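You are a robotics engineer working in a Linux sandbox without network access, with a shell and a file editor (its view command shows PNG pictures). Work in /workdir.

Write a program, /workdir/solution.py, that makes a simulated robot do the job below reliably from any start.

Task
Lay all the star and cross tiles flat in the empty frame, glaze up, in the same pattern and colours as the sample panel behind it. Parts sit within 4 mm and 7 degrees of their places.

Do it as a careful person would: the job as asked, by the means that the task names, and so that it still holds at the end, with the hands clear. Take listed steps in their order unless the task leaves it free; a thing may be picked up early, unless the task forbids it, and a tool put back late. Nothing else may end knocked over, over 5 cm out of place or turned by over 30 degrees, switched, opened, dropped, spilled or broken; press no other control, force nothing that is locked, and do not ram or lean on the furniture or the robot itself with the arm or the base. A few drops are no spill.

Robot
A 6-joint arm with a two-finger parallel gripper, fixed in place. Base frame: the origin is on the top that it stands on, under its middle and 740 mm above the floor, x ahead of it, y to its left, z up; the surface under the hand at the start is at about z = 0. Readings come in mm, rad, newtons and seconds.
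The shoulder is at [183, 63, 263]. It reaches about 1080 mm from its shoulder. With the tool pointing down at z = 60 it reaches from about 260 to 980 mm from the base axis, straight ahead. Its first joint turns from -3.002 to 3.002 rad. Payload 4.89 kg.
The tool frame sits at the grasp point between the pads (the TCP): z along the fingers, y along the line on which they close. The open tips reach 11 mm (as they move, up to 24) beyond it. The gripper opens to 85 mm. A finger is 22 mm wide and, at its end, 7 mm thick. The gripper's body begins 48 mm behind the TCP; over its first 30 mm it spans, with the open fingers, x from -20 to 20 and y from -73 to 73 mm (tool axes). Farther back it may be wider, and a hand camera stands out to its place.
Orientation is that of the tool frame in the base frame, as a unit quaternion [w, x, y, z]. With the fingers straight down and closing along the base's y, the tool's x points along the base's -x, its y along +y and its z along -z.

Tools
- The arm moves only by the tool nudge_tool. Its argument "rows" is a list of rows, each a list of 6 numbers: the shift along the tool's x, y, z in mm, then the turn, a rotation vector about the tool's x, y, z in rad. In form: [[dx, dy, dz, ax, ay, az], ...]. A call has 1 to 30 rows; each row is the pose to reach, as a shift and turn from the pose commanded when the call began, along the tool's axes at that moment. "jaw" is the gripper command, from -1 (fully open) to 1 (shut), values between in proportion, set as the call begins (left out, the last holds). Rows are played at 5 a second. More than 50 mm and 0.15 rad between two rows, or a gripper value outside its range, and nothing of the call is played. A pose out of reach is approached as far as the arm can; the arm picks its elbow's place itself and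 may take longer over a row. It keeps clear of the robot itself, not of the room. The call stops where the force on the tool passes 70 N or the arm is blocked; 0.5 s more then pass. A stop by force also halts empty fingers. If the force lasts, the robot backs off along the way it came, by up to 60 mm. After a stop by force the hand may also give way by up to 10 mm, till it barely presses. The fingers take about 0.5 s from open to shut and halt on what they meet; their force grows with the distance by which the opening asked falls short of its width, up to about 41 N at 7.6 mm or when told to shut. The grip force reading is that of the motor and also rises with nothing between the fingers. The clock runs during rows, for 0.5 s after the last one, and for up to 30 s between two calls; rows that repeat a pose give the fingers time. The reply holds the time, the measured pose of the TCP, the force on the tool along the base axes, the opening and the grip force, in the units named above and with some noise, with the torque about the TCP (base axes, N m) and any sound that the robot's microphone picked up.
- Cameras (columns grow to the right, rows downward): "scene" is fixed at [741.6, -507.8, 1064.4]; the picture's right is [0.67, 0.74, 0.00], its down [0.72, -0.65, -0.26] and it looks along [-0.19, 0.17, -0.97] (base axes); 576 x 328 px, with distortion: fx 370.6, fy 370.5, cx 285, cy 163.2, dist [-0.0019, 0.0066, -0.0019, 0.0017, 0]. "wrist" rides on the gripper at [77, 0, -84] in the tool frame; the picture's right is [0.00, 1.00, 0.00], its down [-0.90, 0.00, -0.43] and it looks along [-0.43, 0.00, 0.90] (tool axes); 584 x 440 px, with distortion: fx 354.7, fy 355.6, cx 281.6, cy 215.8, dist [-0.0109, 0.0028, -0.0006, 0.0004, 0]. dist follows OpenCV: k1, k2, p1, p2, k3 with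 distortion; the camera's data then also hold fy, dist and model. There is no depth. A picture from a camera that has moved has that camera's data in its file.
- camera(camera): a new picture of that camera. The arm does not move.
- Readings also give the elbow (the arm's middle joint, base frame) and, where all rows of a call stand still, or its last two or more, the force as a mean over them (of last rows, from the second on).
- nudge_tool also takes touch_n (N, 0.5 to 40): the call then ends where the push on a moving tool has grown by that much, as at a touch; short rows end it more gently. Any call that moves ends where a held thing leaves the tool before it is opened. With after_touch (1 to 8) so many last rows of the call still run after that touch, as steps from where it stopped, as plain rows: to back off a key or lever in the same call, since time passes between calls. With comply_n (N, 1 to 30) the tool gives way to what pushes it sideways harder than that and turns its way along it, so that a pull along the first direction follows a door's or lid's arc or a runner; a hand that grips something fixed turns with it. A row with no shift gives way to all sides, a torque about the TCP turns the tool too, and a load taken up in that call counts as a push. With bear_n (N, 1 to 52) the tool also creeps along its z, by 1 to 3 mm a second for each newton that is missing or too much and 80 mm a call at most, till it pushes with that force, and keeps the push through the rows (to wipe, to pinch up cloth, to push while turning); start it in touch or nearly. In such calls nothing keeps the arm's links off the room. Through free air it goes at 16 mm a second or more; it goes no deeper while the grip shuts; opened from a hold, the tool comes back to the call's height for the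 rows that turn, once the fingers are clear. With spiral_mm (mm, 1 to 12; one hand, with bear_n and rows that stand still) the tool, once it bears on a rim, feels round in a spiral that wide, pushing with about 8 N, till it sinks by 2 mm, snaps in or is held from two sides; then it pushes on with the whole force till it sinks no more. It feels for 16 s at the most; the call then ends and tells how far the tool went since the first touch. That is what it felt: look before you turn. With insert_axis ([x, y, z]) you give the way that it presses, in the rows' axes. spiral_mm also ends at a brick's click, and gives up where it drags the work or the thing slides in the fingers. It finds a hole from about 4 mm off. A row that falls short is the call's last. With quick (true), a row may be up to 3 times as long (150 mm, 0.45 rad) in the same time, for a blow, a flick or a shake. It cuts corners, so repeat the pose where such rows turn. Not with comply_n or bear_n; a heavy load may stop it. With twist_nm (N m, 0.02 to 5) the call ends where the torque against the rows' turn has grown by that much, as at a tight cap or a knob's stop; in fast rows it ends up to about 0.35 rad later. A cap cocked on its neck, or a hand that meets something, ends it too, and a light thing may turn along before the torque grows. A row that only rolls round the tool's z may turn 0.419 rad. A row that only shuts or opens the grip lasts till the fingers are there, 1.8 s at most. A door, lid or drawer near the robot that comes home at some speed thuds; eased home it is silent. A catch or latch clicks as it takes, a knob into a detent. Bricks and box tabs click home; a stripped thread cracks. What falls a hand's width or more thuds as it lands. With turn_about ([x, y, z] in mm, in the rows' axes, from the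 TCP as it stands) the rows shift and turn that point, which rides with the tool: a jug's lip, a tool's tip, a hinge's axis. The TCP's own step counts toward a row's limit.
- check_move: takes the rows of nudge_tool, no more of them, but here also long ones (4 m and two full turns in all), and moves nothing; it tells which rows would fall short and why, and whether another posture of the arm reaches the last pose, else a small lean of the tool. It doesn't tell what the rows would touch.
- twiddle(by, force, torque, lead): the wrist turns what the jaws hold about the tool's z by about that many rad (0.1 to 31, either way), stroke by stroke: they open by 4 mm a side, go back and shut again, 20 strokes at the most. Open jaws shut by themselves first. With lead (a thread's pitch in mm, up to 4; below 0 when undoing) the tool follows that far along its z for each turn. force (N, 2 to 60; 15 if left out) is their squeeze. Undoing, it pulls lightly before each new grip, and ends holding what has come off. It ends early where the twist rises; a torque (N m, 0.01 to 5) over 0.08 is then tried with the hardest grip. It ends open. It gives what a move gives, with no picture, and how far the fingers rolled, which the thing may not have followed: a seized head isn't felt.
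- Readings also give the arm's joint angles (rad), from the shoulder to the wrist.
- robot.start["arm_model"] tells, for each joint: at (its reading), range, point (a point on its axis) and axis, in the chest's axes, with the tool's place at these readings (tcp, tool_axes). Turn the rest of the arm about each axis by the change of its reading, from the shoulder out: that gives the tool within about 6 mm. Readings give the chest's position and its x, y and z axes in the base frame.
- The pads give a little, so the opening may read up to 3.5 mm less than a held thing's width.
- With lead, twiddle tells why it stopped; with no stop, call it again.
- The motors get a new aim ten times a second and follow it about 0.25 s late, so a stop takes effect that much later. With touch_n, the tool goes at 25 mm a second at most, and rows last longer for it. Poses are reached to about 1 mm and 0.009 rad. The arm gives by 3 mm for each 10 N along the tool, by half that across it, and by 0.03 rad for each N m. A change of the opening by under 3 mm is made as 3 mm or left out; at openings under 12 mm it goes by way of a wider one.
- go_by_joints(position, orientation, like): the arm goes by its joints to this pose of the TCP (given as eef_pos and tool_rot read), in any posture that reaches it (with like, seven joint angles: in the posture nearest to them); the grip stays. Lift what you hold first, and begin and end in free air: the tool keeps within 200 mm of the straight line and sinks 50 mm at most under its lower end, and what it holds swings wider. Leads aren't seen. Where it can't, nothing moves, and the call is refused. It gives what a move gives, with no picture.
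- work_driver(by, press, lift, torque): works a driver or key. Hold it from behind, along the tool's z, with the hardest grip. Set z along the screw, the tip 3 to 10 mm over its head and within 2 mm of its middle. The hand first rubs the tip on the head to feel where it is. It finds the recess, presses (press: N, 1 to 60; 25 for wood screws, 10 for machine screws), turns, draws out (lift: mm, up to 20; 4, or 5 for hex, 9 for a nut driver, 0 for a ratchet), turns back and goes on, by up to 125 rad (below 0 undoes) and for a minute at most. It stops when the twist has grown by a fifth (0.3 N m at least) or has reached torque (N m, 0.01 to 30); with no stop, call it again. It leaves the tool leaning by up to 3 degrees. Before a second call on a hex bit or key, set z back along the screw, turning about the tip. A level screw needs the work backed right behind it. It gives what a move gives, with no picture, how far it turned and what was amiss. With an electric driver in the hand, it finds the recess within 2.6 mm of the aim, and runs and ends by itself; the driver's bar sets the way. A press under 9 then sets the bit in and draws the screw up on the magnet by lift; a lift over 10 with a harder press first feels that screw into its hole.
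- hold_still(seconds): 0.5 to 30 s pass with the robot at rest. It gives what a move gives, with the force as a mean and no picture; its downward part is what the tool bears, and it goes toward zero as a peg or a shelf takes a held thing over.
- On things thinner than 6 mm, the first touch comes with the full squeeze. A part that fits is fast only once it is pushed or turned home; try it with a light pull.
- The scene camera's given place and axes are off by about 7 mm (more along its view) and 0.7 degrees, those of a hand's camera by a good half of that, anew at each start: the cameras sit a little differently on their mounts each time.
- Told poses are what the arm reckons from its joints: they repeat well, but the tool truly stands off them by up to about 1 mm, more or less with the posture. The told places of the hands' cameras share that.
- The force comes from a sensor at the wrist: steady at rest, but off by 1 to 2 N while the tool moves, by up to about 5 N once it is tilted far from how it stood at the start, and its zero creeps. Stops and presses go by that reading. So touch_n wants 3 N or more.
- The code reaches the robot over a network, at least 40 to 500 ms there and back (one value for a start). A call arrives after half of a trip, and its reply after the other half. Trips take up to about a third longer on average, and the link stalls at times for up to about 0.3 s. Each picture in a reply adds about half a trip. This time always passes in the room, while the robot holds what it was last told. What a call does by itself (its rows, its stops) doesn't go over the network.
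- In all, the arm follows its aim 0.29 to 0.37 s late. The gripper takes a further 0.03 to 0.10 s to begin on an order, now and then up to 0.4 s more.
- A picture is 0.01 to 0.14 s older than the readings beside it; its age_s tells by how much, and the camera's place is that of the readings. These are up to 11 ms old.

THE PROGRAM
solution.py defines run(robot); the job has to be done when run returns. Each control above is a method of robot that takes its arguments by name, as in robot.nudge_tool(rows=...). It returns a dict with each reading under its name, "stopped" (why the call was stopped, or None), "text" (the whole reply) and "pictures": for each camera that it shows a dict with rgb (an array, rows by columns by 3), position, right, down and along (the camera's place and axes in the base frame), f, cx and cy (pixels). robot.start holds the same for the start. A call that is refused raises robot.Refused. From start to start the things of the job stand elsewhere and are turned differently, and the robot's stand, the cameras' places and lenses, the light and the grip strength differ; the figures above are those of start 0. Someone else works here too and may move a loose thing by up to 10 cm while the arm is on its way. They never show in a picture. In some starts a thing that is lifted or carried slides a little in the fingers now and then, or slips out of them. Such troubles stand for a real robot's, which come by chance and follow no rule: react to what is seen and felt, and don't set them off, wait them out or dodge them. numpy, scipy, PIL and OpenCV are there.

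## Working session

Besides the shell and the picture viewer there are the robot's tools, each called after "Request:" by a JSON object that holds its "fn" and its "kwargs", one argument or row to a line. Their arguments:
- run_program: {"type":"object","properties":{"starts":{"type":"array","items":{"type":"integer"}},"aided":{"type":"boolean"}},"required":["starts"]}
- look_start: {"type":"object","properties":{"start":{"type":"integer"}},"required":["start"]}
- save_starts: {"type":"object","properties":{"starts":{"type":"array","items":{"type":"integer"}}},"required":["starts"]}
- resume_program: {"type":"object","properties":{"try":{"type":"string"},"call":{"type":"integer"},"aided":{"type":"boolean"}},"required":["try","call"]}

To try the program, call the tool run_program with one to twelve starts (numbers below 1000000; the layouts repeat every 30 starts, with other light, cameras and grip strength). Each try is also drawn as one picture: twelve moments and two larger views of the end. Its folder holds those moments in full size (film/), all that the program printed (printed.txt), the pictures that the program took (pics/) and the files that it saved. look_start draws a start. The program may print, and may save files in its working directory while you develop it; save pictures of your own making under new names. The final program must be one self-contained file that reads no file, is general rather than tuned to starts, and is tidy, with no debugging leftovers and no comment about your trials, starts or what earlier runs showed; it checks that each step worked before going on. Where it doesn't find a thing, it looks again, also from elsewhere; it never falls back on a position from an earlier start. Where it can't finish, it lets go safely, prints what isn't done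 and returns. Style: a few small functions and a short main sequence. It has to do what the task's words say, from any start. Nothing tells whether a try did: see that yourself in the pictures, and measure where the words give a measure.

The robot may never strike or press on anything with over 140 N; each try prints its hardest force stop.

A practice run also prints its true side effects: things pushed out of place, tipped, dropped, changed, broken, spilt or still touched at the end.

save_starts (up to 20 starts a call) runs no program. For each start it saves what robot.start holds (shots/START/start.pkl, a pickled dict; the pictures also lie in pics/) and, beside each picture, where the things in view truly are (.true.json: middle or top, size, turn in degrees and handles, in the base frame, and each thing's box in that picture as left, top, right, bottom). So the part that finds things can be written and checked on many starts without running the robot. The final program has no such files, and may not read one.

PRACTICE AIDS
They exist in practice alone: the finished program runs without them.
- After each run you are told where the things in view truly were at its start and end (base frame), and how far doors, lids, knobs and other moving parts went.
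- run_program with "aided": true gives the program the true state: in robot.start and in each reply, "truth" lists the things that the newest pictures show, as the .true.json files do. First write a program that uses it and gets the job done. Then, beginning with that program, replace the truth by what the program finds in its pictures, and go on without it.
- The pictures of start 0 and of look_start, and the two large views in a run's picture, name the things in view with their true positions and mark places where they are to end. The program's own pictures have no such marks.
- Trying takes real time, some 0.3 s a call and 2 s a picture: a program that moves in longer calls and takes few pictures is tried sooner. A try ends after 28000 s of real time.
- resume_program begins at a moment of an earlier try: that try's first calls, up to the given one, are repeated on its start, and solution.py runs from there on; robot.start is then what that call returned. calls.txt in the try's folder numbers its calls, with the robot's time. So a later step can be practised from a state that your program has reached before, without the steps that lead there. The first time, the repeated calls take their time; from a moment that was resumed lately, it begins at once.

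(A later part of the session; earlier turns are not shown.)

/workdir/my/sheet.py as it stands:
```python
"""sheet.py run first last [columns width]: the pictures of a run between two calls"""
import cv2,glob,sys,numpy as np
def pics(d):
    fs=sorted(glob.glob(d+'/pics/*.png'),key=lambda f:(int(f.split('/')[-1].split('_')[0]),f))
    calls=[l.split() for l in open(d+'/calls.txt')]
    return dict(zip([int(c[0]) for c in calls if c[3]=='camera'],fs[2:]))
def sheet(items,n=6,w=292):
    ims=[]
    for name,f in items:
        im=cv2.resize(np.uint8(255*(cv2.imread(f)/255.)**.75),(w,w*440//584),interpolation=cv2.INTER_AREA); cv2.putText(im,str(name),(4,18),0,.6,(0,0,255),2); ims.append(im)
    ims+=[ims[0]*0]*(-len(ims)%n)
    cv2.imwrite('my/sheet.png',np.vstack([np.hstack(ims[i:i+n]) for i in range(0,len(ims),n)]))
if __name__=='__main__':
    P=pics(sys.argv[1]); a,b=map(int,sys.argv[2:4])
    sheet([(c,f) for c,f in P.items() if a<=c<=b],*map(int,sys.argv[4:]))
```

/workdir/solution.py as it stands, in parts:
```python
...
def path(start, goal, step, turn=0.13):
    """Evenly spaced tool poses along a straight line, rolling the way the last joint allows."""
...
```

View /workdir/my/ends.png

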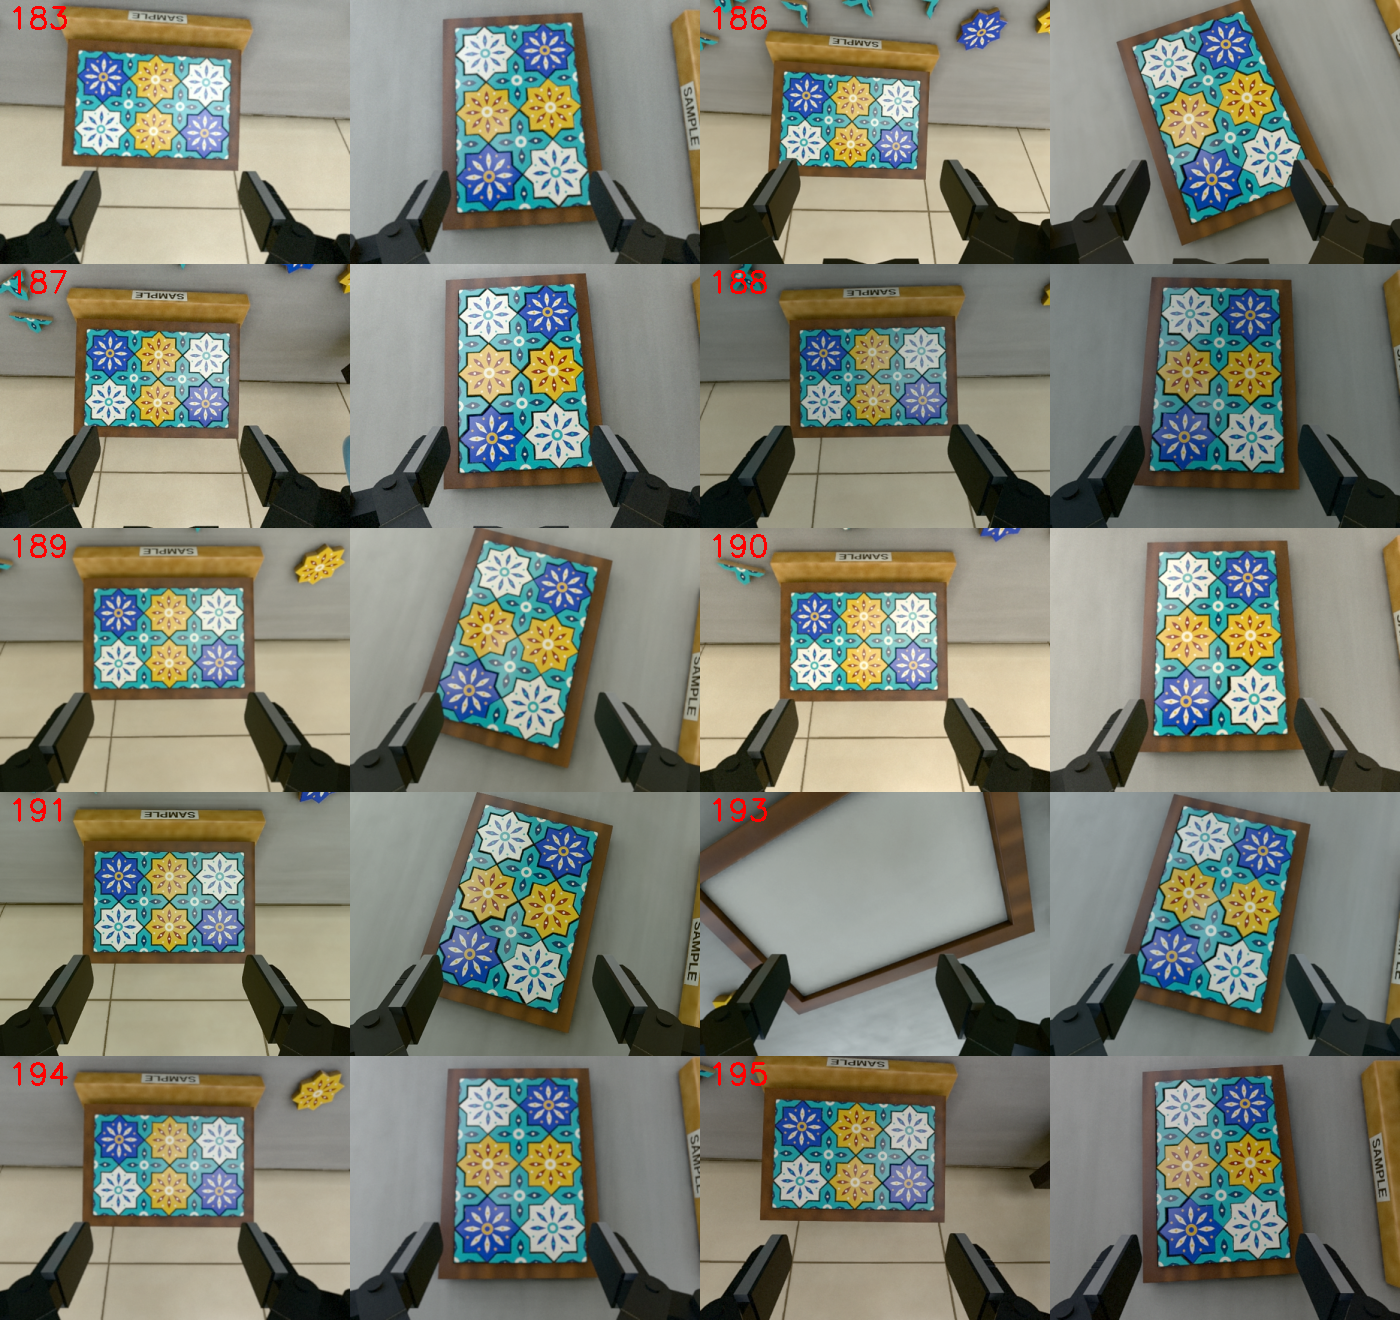

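```bash
cd /workdir && cat > my/t91.py <<'E'
import sys; sys.path.insert(0,'my')
from sheet import *
items=[]
for s,h in ((186,228),(190,64),(191,305),(194,242)):
    P=pics(f'runs/053_start{s}'); cs=sorted(P); k=next(i for i,c in enumerate(cs) if c>h)
    items+=[(f'{s}:{c}',P[c]) for c in cs[k-1:k+4]]
P=pics('runs/053_start193'); cs=sorted(P)
items+=[(f'193:{c}',P[c]) for c in cs[5:10]]
sheet(items,5,300)
E
python3 my/t91.py; for a in "186 228" "190 64" "191 305" "194 242"; do set -- $a; echo == $1; sed -n "$(($2-6)),$(($2+3))p" runs/053_start$1/calls.txt; done; cmp solution.py runs/053_start195/solution.py && echo same
```

```text
== 186
222 358.7 s camera
223 358.9 s check_move
224 360.4 s nudge_tool
225 363.5 s nudge_tool
226 365.2 s nudge_tool
227 367.0 s nudge_tool
228 368.1 s hold_still
229 369.2 s nudge_tool
230 369.6 s camera
231 374.6 s nudge_tool
== 190
58 124.9 s nudge_tool
59 127.6 s nudge_tool
60 128.1 s camera
61 130.0 s nudge_tool
62 131.3 s nudge_tool
63 134.3 s nudge_tool
64 135.5 s hold_still
65 138.0 s nudge_tool
66 139.8 s nudge_tool
67 140.3 s camera
== 191
299 534.7 s camera
300 535.2 s check_move
301 537.0 s nudge_tool
302 540.2 s nudge_tool
303 541.8 s nudge_tool
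304 543.6 s nudge_tool
305 544.8 s hold_still
306 546.4 s nudge_tool
307 546.9 s camera
308 551.5 s nudge_tool
== 194
236 475.9 s camera
237 477.0 s check_move
238 479.0 s nudge_tool
239 482.2 s nudge_tool
240 484.8 s nudge_tool
241 486.7 s nudge_tool
242 488.1 s hold_still
243 489.9 s nudge_tool
244 490.6 s camera
245 492.8 s nudge_tool
same
```

View /workdir/my/sheet.png

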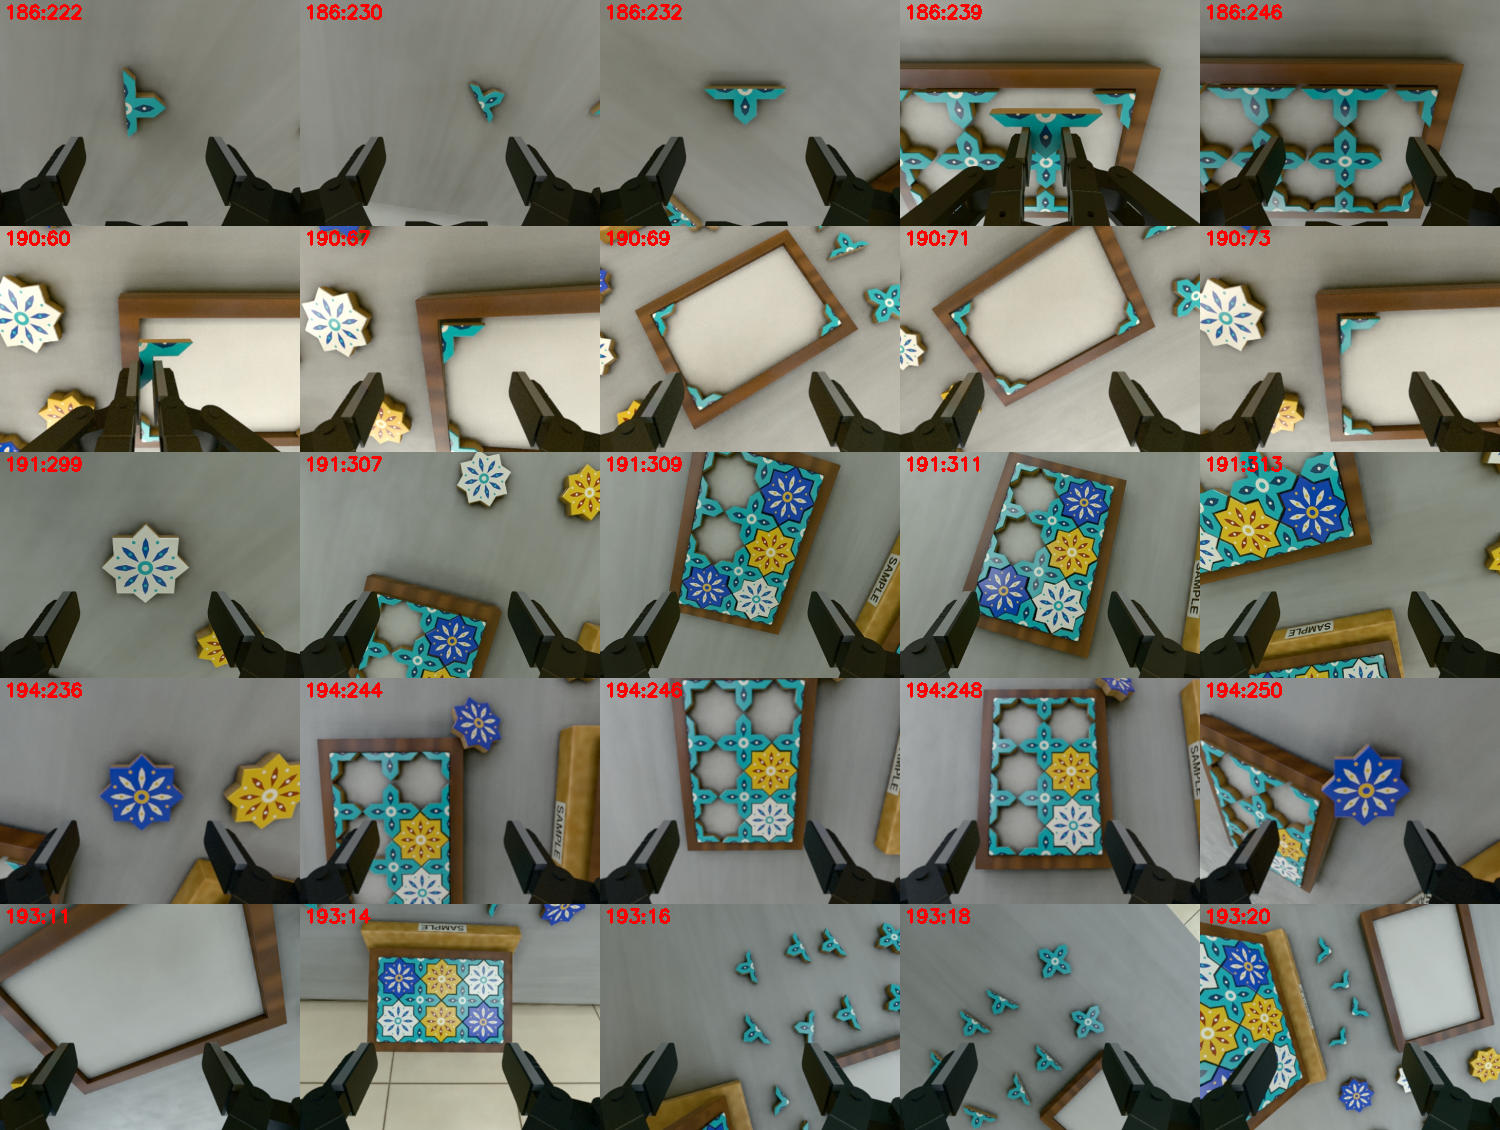

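Request:
{"fn": "run_program", "kwargs": {
  "starts": [210,211,212,214,215,222,226,197,198,199]
}}

```text
start 210: the program ran to its end; ended at 678 s after 356 calls; force stops 0; side effects: none; picture: runs/054_start210/film.png
truly, at the start (base frame, mm): tile frame middle [542.0, -233.0, 13.0], turned 0.0 degrees; corner tile middle [417.0, -47.0, 7.0], turned -16.0 degrees; corner tile middle [498.0, -92.0, 7.0], turned 12.0 degrees; corner tile middle [571.0, -81.0, 7.0], turned 14.0 degrees; corner tile middle [634.0, -82.0, 7.0], turned -7.0 degrees; edge tile middle [754.0, -231.0, 7.0], turned -10.0 degrees; edge tile middle [743.0, -134.0, 7.0], turned -5.0 degrees; edge tile middle [732.0, -27.0, 7.0], turned 9.0 degrees; edge tile middle [851.0, -218.0, 7.0], turned 17.0 degrees; edge tile middle [900.0, -132.0, 7.0], turned 11.0 degrees; edge tile middle [849.0, -48.0, 7.0], turned -74.0 degrees; white star tile middle [187.0, -188.0, 7.0], turned -3.0 degrees; yellow star tile middle [328.0, -373.0, 7.0], turned -11.0 degrees; blue star tile middle [314.0, -84.0, 7.0], turned 9.0 degrees; blue star tile middle [187.0, -334.0, 7.0], turned -7.0 degrees; yellow star tile middle [201.0, -49.0, 7.0], turned -9.0 degrees
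truly, at the end (base frame, mm): tile frame middle [542.0, -233.0, 13.0], turned 0.0 degrees; corner tile middle [642.0, -172.0, 23.0], turned -179.0 degrees; corner tile middle [643.0, -294.0, 23.0], turned 90.0 degrees; corner tile middle [442.0, -294.0, 23.0], turned 0.0 degrees; corner tile middle [441.0, -173.0, 23.0], turned -89.0 degrees; edge tile middle [441.0, -234.0, 23.0], turned -90.0 degrees; edge tile middle [503.0, -293.0, 23.0], turned 0.0 degrees; edge tile middle [583.0, -293.0, 23.0], turned 0.0 degrees; edge tile middle [502.0, -174.0, 23.0], turned -180.0 degrees; edge tile middle [643.0, -233.0, 23.0], turned 90.0 degrees; edge tile middle [582.0, -173.0, 23.0], turned -179.0 degrees; white star tile middle [464.0, -274.0, 23.0], turned 1.0 degrees; yellow star tile middle [542.0, -194.0, 23.0], turned 45.0 degrees; blue star tile middle [624.0, -273.0, 23.0], turned 0.0 degrees; blue star tile middle [463.0, -195.0, 23.0], turned 45.0 degrees; yellow star tile middle [543.0, -273.0, 23.0], turned 0.0 degrees
All tiles lie in the frame as in the sample.

start 211: the program ran to its end; ended at 647 s after 348 calls; force stops 0; side effects: none; picture: runs/054_start211/film.png
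truly, at the start (base frame, mm): tile frame middle [567.0, -182.0, 13.0], turned -44.0 degrees; corner tile middle [595.0, -9.0, 7.0], turned -56.0 degrees; corner tile middle [651.0, -52.0, 7.0], turned -40.0 degrees; corner tile middle [725.0, -72.0, 7.0], turned -23.0 degrees; corner tile middle [793.0, -134.0, 7.0], turned -58.0 degrees; edge tile middle [745.0, -302.0, 7.0], turned -42.0 degrees; edge tile middle [786.0, -253.0, 7.0], turned -34.0 degrees; edge tile middle [852.0, -212.0, 7.0], turned -42.0 degrees; edge tile middle [762.0, -440.0, 7.0], turned -32.0 degrees; edge tile middle [860.0, -417.0, 7.0], turned -46.0 degrees; edge tile middle [902.0, -349.0, 7.0], turned -141.0 degrees; white star tile middle [369.0, 67.0, 7.0], turned -42.0 degrees; yellow star tile middle [361.0, -231.0, 7.0], turned -75.0 degrees; blue star tile middle [548.0, 93.0, 7.0], turned -16.0 degrees; blue star tile middle [247.0, -77.0, 7.0], turned -68.0 degrees; white star tile middle [419.0, -46.0, 7.0], turned -35.0 degrees
truly, at the end (base frame, mm): tile frame middle [567.0, -182.0, 13.0], turned -44.0 degrees; corner tile middle [680.0, -209.0, 23.0], turned 136.0 degrees; corner tile middle [597.0, -296.0, 23.0], turned 46.0 degrees; corner tile middle [453.0, -155.0, 23.0], turned -45.0 degrees; corner tile middle [538.0, -69.0, 23.0], turned -135.0 degrees; edge tile middle [495.0, -112.0, 23.0], turned -134.0 degrees; edge tile middle [497.0, -198.0, 23.0], turned -44.0 degrees; edge tile middle [554.0, -253.0, 23.0], turned -45.0 degrees; edge tile middle [579.0, -111.0, 23.0], turned 136.0 degrees; edge tile middle [638.0, -253.0, 23.0], turned 44.0 degrees; edge tile middle [637.0, -166.0, 23.0], turned 136.0 degrees; white star tile middle [482.0, -156.0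, 23.0], turned -44.0 degrees; yellow star tile middle [594.0, -152.0, 23.0], turned -44.0 degrees; blue star tile middle [595.0, -267.0, 23.0], turned -44.0 degrees; blue star tile middle [538.0, -97.0, 23.0], turned -44.0 degrees; yellow star tile middle [540.0, -212.0, 23.0], turned -44.0 degrees
All tiles lie in the frame as in the sample.

start 212: the program ran to its end; ended at 752 s after 378 calls; force stops 0; side effects: none; picture: runs/054_start212/film.png
truly, at the start (base frame, mm): tile frame middle [278.0, -537.0, 13.0], turned -94.0 degrees; corner tile middle [433.0, -427.0, 7.0], turned -64.0 degrees; corner tile middle [470.0, -502.0, 7.0], turned -103.0 degrees; corner tile middle [428.0, -581.0, 7.0], turned -78.0 degrees; corner tile middle [427.0, -654.0, 7.0], turned -88.0 degrees; edge tile middle [312.0, -739.0, 7.0], turned -83.0 degrees; edge tile middle [377.0, -740.0, 7.0], turned -100.0 degrees; edge tile middle [499.0, -744.0, 7.0], turned -107.0 degrees; edge tile middle [266.0, -901.0, 7.0], turned -74.0 degrees; edge tile middle [374.0, -872.0, 7.0], turned -115.0 degrees; edge tile middle [511.0, -864.0, 7.0], turned -68.0 degrees; white star tile middle [301.0, -191.0, 7.0], turned -84.0 degrees; yellow star tile middle [200.0, -318.0, 7.0], turned -106.0 degrees; blue star tile middle [458.0, -345.0, 7.0], turned -86.0 degrees; blue star tile middle [190.0, -161.0, 7.0], turned -103.0 degrees; yellow star tile middle [448.0, -178.0, 7.0], turned -68.0 degrees
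truly, at the end (base frame, mm): tile frame middle [278.0, -537.0, 13.0], turned -94.0 degrees; corner tile middle [210.0, -633.0, 23.0], turned -4.0 degrees; corner tile middle [331.0, -641.0, 23.0], turned 86.0 degrees; corner tile middle [225.0, -432.0, 23.0], turned -95.0 degrees; corner tile middle [347.0, -440.0, 23.0], turned 176.0 degrees; edge tile middle [342.0, -501.0, 23.0], turned 86.0 degrees; edge tile middle [286.0, -438.0, 23.0], turned 176.0 degrees; edge tile middle [220.0, -492.0, 23.0], turned -94.0 degrees; edge tile middle [336.0, -580.0, 23.0], turned 86.0 degrees; edge tile middle [215.0, -572.0, 23.0], turned -94.0 degrees; edge tile middle [270.0, -634.0, 23.0], turned -4.0 degrees; white star tile middle [244.0, -454.0, 23.0], turned -94.0 degrees; yellow star tile middle [318.0, -539.0, 23.0], turned -94.0 degrees; blue star tile middle [232.0, -612.0, 23.0], turned -95.0 degrees; blue star tile middle [324.0, -460.0, 23.0], turned -94.0 degrees; yellow star tile middle [238.0, -534.0, 23.0], turned -94.0 degrees
All tiles lie in the frame as in the sample.

start 214: the program ran to its end; ended at 729 s after 352 calls; force stops 0; side effects: none; picture: runs/054_start214/film.png
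truly, at the start (base frame, mm): tile frame middle [533.0, -269.0, 13.0], turned 2.0 degrees; corner tile middle [424.0, -64.0, 7.0], turned -15.0 degrees; corner tile middle [503.0, -87.0, 7.0], turned -135.0 degrees; corner tile middle [648.0, -129.0, 7.0], turned 7.0 degrees; corner tile middle [589.0, -40.0, 7.0], turned -35.0 degrees; edge tile middle [744.0, -220.0, 7.0], turned 8.0 degrees; edge tile middle [756.0, -128.0, 7.0], turned -11.0 degrees; edge tile middle [757.0, -22.0, 7.0], turned 14.0 degrees; edge tile middle [852.0, -226.0, 7.0], turned -8.0 degrees; edge tile middle [892.0, -116.0, 7.0], turned 19.0 degrees; edge tile middle [862.0, -37.0, 7.0], turned 13.0 degrees; white star tile middle [205.0, -186.0, 7.0], turned 2.0 degrees; yellow star tile middle [313.0, -351.0, 7.0], turned -24.0 degrees; blue star tile middle [322.0, -55.0, 7.0], turned 18.0 degrees; blue star tile middle [173.0, -289.0, 7.0], turned -11.0 degrees; yellow star tile middle [205.0, -82.0, 7.0], turned 5.0 degrees
truly, at the end (base frame, mm): tile frame middle [533.0, -269.0, 13.0], turned 2.0 degrees; corner tile middle [631.0, -205.0, 23.0], turned -178.0 degrees; corner tile middle [636.0, -326.0, 23.0], turned 93.0 degrees; corner tile middle [436.0, -333.0, 23.0], turned 2.0 degrees; corner tile middle [430.0, -214.0, 23.0], turned -87.0 degrees; edge tile middle [434.0, -273.0, 23.0], turned -88.0 degrees; edge tile middle [496.0, -330.0, 23.0], turned 2.0 degrees; edge tile middle [577.0, -328.0, 23.0], turned 2.0 degrees; edge tile middle [491.0, -211.0, 23.0], turned -178.0 degrees; edge tile middle [571.0, -208.0, 23.0], turned -178.0 degrees; edge tile middle [633.0, -265.0, 23.0], turned 93.0 degrees; white star tile middle [455.0, -312.0, 23.0], turned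 2.0 degrees; yellow star tile middle [534.0, -230.0, 23.0], turned 2.0 degrees; blue star tile middle [615.0, -307.0, 23.0], turned 2.0 degrees; blue star tile middle [451.0, -234.0, 23.0], turned 2.0 degrees; yellow star tile middle [536.0, -309.0, 23.0], turned 2.0 degrees
All tiles lie in the frame as in the sample.

start 215: the program ran to its end; ended at 717 s after 393 calls; force stops 0; side effects: none; picture: runs/054_start215/film.png
truly, at the start (base frame, mm): tile frame middle [184.0, 566.0, 13.0], turned 45.0 degrees; corner tile middle [-8.0, 606.0, 7.0], turned 54.0 degrees; corner tile middle [55.0, 655.0, 7.0], turned 71.0 degrees; corner tile middle [96.0, 703.0, 7.0], turned 63.0 degrees; corner tile middle [149.0, 757.0, 7.0], turned 140.0 degrees; edge tile middle [403.0, 718.0, 7.0], turned 85.0 degrees; edge tile middle [273.0, 798.0, 7.0], turned 28.0 degrees; edge tile middle [208.0, 848.0, 7.0], turned 29.0 degrees; edge tile middle [456.0, 806.0, 7.0], turned 77.0 degrees; edge tile middle [398.0, 883.0, 7.0], turned 51.0 degrees; edge tile middle [326.0, 938.0, 7.0], turned 74.0 degrees; white star tile middle [-77.0, 367.0, 7.0], turned 42.0 degrees; yellow star tile middle [64.0, 362.0, 7.0], turned 45.0 degrees; blue star tile middle [-81.0, 525.0, 7.0], turned 56.0 degrees; blue star tile middle [-19.0, 244.0, 7.0], turned 27.0 degrees; white star tile middle [-2.0, 445.0, 7.0], turned 48.0 degrees
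truly, at the end (base frame, mm): tile frame middle [184.0, 566.0, 13.0], turned 45.0 degrees; corner tile middle [212.0, 679.0, 23.0], turned -134.0 degrees; corner tile middle [299.0, 594.0, 23.0], turned 135.0 degrees; corner tile middle [157.0, 452.0, 23.0], turned 44.0 degrees; corner tile middle [71.0, 538.0, 23.0], turned -44.0 degrees; edge tile middle [113.0, 580.0, 23.0], turned -135.0 degrees; edge tile middle [114.0, 495.0, 23.0], turned -45.0 degrees; edge tile middle [199.0, 495.0, 23.0], turned 45.0 degrees; edge tile middle [170.0, 637.0, 23.0], turned -135.0 degrees; edge tile middle [256.0, 552.0, 23.0], turned 45.0 degrees; edge tile middle [256.0, 637.0, 23.0], turned 135.0 degrees; white star tile middle [157.0, 482.0, 23.0], turned 0.0 degrees; yellow star tile middle [156.0, 595.0, 23.0], turned 45.0 degrees; blue star tile middle [270.0, 595.0, 23.0], turned 0.0 degrees; blue star tile middle [101.0, 538.0, 23.0], turned 0.0 degrees; yellow star tile middle [214.0, 537.0, 23.0], turned 45.0 degrees
All tiles lie in the frame as in the sample.

start 222: the program ran to its end; ended at 546 s after 331 calls; force stops 0; side effects: none; picture: runs/054_start222/film.png
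truly, at the start (base frame, mm): tile frame middle [356.0, 524.0, 13.0], turned 95.0 degrees; corner tile middle [146.0, 428.0, 7.0], turned -57.0 degrees; corner tile middle [167.0, 489.0, 7.0], turned 96.0 degrees; corner tile middle [174.0, 567.0, 7.0], turned -146.0 degrees; corner tile middle [209.0, 671.0, 7.0], turned 77.0 degrees; edge tile middle [291.0, 747.0, 7.0], turned -57.0 degrees; edge tile middle [207.0, 764.0, 7.0], turned 87.0 degrees; edge tile middle [145.0, 713.0, 7.0], turned 99.0 degrees; edge tile middle [362.0, 858.0, 7.0], turned 84.0 degrees; edge tile middle [243.0, 888.0, 7.0], turned 113.0 degrees; edge tile middle [10.0, 754.0, 7.0], turned 79.0 degrees; white star tile middle [294.0, 188.0, 7.0], turned 99.0 degrees; yellow star tile middle [435.0, 308.0, 7.0], turned 99.0 degrees; blue star tile middle [164.0, 320.0, 7.0], turned 113.0 degrees; blue star tile middle [415.0, 165.0, 7.0], turned 63.0 degrees; yellow star tile middle [145.0, 169.0, 7.0], turned 118.0 degrees
truly, at the end (base frame, mm): tile frame middle [356.0, 524.0, 13.0], turned 95.0 degrees; corner tile middle [287.0, 619.0, 23.0], turned -85.0 degrees; corner tile middle [408.0, 629.0, 23.0], turned -175.0 degrees; corner tile middle [305.0, 418.0, 23.0], turned 5.0 degrees; corner tile middle [426.0, 429.0, 23.0], turned 95.0 degrees; edge tile middle [293.0, 558.0, 23.0], turned -85.0 degrees; edge tile middle [418.0, 490.0, 23.0], turned 96.0 degrees; edge tile middle [366.0, 423.0, 23.0], turned 5.0 degrees; edge tile middle [300.0, 478.0, 23.0], turned -85.0 degrees; edge tile middle [414.0, 569.0, 23.0], turned 95.0 degrees; edge tile middle [348.0, 623.0, 23.0], turned -175.0 degrees; white star tile middle [404.0, 447.0, 23.0], turned 140.0 degrees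; yellow star tile middle [316.0, 521.0, 23.0], turned 140.0 degrees; blue star tile middle [390.0, 607.0, 23.0], turned 95.0 degrees; blue star tile middle [324.0, 439.0, 23.0], turned 94.0 degrees; yellow star tile middle [396.0, 528.0, 23.0], turned 141.0 degrees
All tiles lie in the frame as in the sample.

start 226: the program ran to its end; ended at 775 s after 410 calls; force stops 0; side effects: none; picture: runs/054_start226/film.png
truly, at the start (base frame, mm): tile frame middle [562.0, -176.0, 13.0], turned -44.0 degrees; corner tile middle [595.0, 15.0, 7.0], turned -42.0 degrees; corner tile middle [638.0, -52.0, 7.0], turned -46.0 degrees; corner tile middle [717.0, -101.0, 7.0], turned -25.0 degrees; corner tile middle [767.0, -139.0, 7.0], turned -62.0 degrees; edge tile middle [757.0, -307.0, 7.0], turned -40.0 degrees; edge tile middle [808.0, -265.0, 7.0], turned -35.0 degrees; edge tile middle [846.0, -188.0, 7.0], turned -33.0 degrees; edge tile middle [835.0, -421.0, 7.0], turned -18.0 degrees; edge tile middle [887.0, -341.0, 7.0], turned -60.0 degrees; edge tile middle [974.0, -156.0, 7.0], turned -74.0 degrees; white star tile middle [364.0, 68.0, 7.0], turned -42.0 degrees; yellow star tile middle [287.0, -170.0, 7.0], turned -72.0 degrees; blue star tile middle [547.0, 79.0, 7.0], turned -39.0 degrees; yellow star tile middle [467.0, 162.0, 7.0], turned -37.0 degrees; white star tile middle [444.0, -1.0, 7.0], turned -28.0 degrees
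truly, at the end (base frame, mm): tile frame middle [562.0, -176.0, 13.0], turned -44.0 degrees; corner tile middle [676.0, -202.0, 23.0], turned 136.0 degrees; corner tile middle [592.0, -289.0, 23.0], turned 46.0 degrees; corner tile middle [448.0, -149.0, 23.0], turned -44.0 degrees; corner tile middle [532.0, -63.0, 23.0], turned -135.0 degrees; edge tile middle [490.0, -106.0, 23.0], turned -134.0 degrees; edge tile middle [492.0, -191.0, 23.0], turned -44.0 degrees; edge tile middle [549.0, -246.0, 23.0], turned -44.0 degrees; edge tile middle [632.0, -160.0, 23.0], turned 137.0 degrees; edge tile middle [574.0, -105.0, 23.0], turned 136.0 degrees; edge tile middle [632.0, -245.0, 23.0], turned 45.0 degrees; white star tile middle [477.0, -149.0, 23.0], turned -89.0 degrees; yellow star tile middle [589.0, -146.0, 23.0], turned -44.0 degrees; blue star tile middle [590.0, -261.0, 23.0], turned -89.0 degrees; blue star tile middle [532.0, -92.0, 23.0], turned -44.0 degrees; yellow star tile middle [534.0, -204.0, 23.0], turned -89.0 degrees
All tiles lie in the frame as in the sample.

start 197: the program ran to its end; ended at 691 s after 377 calls; force stops 0; side effects: none; picture: runs/054_start197/film.png
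truly, at the start (base frame, mm): tile frame middle [536.0, -261.0, 13.0], turned 0.0 degrees; corner tile middle [410.0, -64.0, 7.0], turned 4.0 degrees; corner tile middle [499.0, -44.0, 7.0], turned 153.0 degrees; corner tile middle [568.0, -55.0, 7.0], turned 8.0 degrees; corner tile middle [566.0, -126.0, 7.0], turned 4.0 degrees; edge tile middle [751.0, -217.0, 7.0], turned 28.0 degrees; edge tile middle [731.0, -114.0, 7.0], turned -6.0 degrees; edge tile middle [723.0, -13.0, 7.0], turned 23.0 degrees; edge tile middle [877.0, -187.0, 7.0], turned 10.0 degrees; edge tile middle [891.0, -119.0, 7.0], turned 1.0 degrees; edge tile middle [905.0, -49.0, 7.0], turned -14.0 degrees; white star tile middle [207.0, -187.0, 7.0], turned -3.0 degrees; yellow star tile middle [323.0, -387.0, 7.0], turned -14.0 degrees; blue star tile middle [314.0, -49.0, 7.0], turned 9.0 degrees; blue star tile middle [177.0, -330.0, 7.0], turned 1.0 degrees; yellow star tile middle [192.0, -64.0, 7.0], turned -1.0 degrees
truly, at the end (base frame, mm): tile frame middle [536.0, -261.0, 13.0], turned 0.0 degrees; corner tile middle [436.0, -200.0, 23.0], turned -90.0 degrees; corner tile middle [636.0, -200.0, 23.0], turned 180.0 degrees; corner tile middle [636.0, -321.0, 23.0], turned 90.0 degrees; corner tile middle [437.0, -320.0, 23.0], turned -1.0 degrees; edge tile middle [437.0, -261.0, 23.0], turned -90.0 degrees; edge tile middle [498.0, -320.0, 23.0], turned 0.0 degrees; edge tile middle [577.0, -321.0, 23.0], turned 0.0 degrees; edge tile middle [496.0, -201.0, 23.0], turned 180.0 degrees; edge tile middle [575.0, -201.0, 23.0], turned -180.0 degrees; edge tile middle [635.0, -261.0, 23.0], turned 90.0 degrees; white star tile middle [457.0, -300.0, 23.0], turned 0.0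 degrees; yellow star tile middle [536.0, -220.0, 23.0], turned 0.0 degrees; blue star tile middle [616.0, -301.0, 23.0], turned 0.0 degrees; blue star tile middle [456.0, -220.0, 23.0], turned 46.0 degrees; yellow star tile middle [537.0, -300.0, 23.0], turned 0.0 degrees
All tiles lie in the frame as in the sample.

start 198: the program ran to its end; ended at 699 s after 336 calls; force stops 0; side effects: none; picture: runs/054_start198/film.png
truly, at the start (base frame, mm): tile frame middle [191.0, 553.0, 13.0], turned 44.0 degrees; corner tile middle [-2.0, 588.0, 7.0], turned 71.0 degrees; corner tile middle [27.0, 655.0, 7.0], turned 49.0 degrees; corner tile middle [107.0, 684.0, 7.0], turned -108.0 degrees; corner tile middle [151.0, 752.0, 7.0], turned -15.0 degrees; edge tile middle [301.0, 748.0, 7.0], turned 39.0 degrees; edge tile middle [248.0, 783.0, 7.0], turned 44.0 degrees; edge tile middle [166.0, 892.0, 7.0], turned 37.0 degrees; edge tile middle [434.0, 806.0, 7.0], turned -147.0 degrees; edge tile middle [351.0, 834.0, 7.0], turned 28.0 degrees; edge tile middle [282.0, 945.0, 7.0], turned -125.0 degrees; white star tile middle [-74.0, 364.0, 7.0], turned 53.0 degrees; yellow star tile middle [87.0, 353.0, 7.0], turned 26.0 degrees; blue star tile middle [-75.0, 527.0, 7.0], turned 67.0 degrees; blue star tile middle [11.0, 277.0, 7.0], turned 53.0 degrees; yellow star tile middle [-200.0, 432.0, 7.0], turned 29.0 degrees
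truly, at the end (base frame, mm): tile frame middle [191.0, 553.0, 13.0], turned 44.0 degrees; corner tile middle [222.0, 667.0, 23.0], turned -136.0 degrees; corner tile middle [307.0, 579.0, 23.0], turned 134.0 degrees; corner tile middle [160.0, 440.0, 23.0], turned 44.0 degrees; corner tile middle [77.0, 527.0, 23.0], turned -46.0 degrees; edge tile middle [119.0, 484.0, 23.0], turned -46.0 degrees; edge tile middle [204.0, 482.0, 23.0], turned 44.0 degrees; edge tile middle [262.0, 537.0, 23.0], turned 43.0 degrees; edge tile middle [179.0, 624.0, 23.0], turned -136.0 degrees; edge tile middle [121.0, 569.0, 23.0], turned -136.0 degrees; edge tile middle [264.0, 623.0, 23.0], turned 133.0 degrees; white star tile middle [162.0, 468.0, 23.0], turned 44.0 degrees; yellow star tile middle [165.0, 582.0, 23.0], turned 44.0 degrees; blue star tile middle [277.0, 579.0, 23.0], turned 44.0 degrees; blue star tile middle [106.0, 526.0, 23.0], turned 44.0 degrees; yellow star tile middle [219.0, 523.0, 23.0], turned -1.0 degrees
All tiles lie in the frame as in the sample.

start 199: the program ran to its end; ended at 585 s after 338 calls; force stops 0; side effects: none; picture: runs/054_start199/film.png
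truly, at the start (base frame, mm): tile frame middle [249.0, -488.0, 13.0], turned -91.0 degrees; corner tile middle [457.0, -363.0, 7.0], turned -88.0 degrees; corner tile middle [400.0, -424.0, 7.0], turned 178.0 degrees; corner tile middle [469.0, -478.0, 7.0], turned -87.0 degrees; corner tile middle [402.0, -591.0, 7.0], turned 72.0 degrees; edge tile middle [298.0, -709.0, 7.0], turned -87.0 degrees; edge tile middle [374.0, -708.0, 7.0], turned -106.0 degrees; edge tile middle [506.0, -694.0, 7.0], turned -94.0 degrees; edge tile middle [293.0, -855.0, 7.0], turned -87.0 degrees; edge tile middle [381.0, -836.0, 7.0], turned -105.0 degrees; edge tile middle [462.0, -846.0, 7.0], turned -90.0 degrees; white star tile middle [301.0, -142.0, 7.0], turned -88.0 degrees; yellow star tile middle [144.0, -267.0, 7.0], turned -92.0 degrees; blue star tile middle [431.0, -268.0, 7.0], turned -87.0 degrees; blue star tile middle [183.0, -160.0, 7.0], turned -99.0 degrees; yellow star tile middle [429.0, -153.0, 7.0], turned -80.0 degrees
truly, at the end (base frame, mm): tile frame middle [249.0, -488.0, 13.0], turned -91.0 degrees; corner tile middle [308.0, -589.0, 23.0], turned 90.0 degrees; corner tile middle [187.0, -588.0, 23.0], turned -1.0 degrees; corner tile middle [190.0, -386.0, 23.0], turned -91.0 degrees; corner tile middle [310.0, -387.0, 23.0], turned 179.0 degrees; edge tile middle [249.0, -387.0, 23.0], turned 179.0 degrees; edge tile middle [190.0, -447.0, 23.0], turned -91.0 degrees; edge tile middle [188.0, -527.0, 23.0], turned -91.0 degrees; edge tile middle [307.0, -528.0, 23.0], turned 89.0 degrees; edge tile middle [308.0, -448.0, 23.0], turned 89.0 degrees; edge tile middle [246.0, -588.0, 23.0], turned -2.0 degrees; white star tile middle [210.0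, -407.0, 23.0], turned -91.0 degrees; yellow star tile middle [209.0, -486.0, 23.0], turned -46.0 degrees; blue star tile middle [206.0, -566.0, 23.0], turned -136.0 degrees; blue star tile middle [289.0, -408.0, 23.0], turned -91.0 degrees; yellow star tile middle [288.0, -488.0, 23.0], turned -136.0 degrees
All tiles lie in the frame as in the sample.
```

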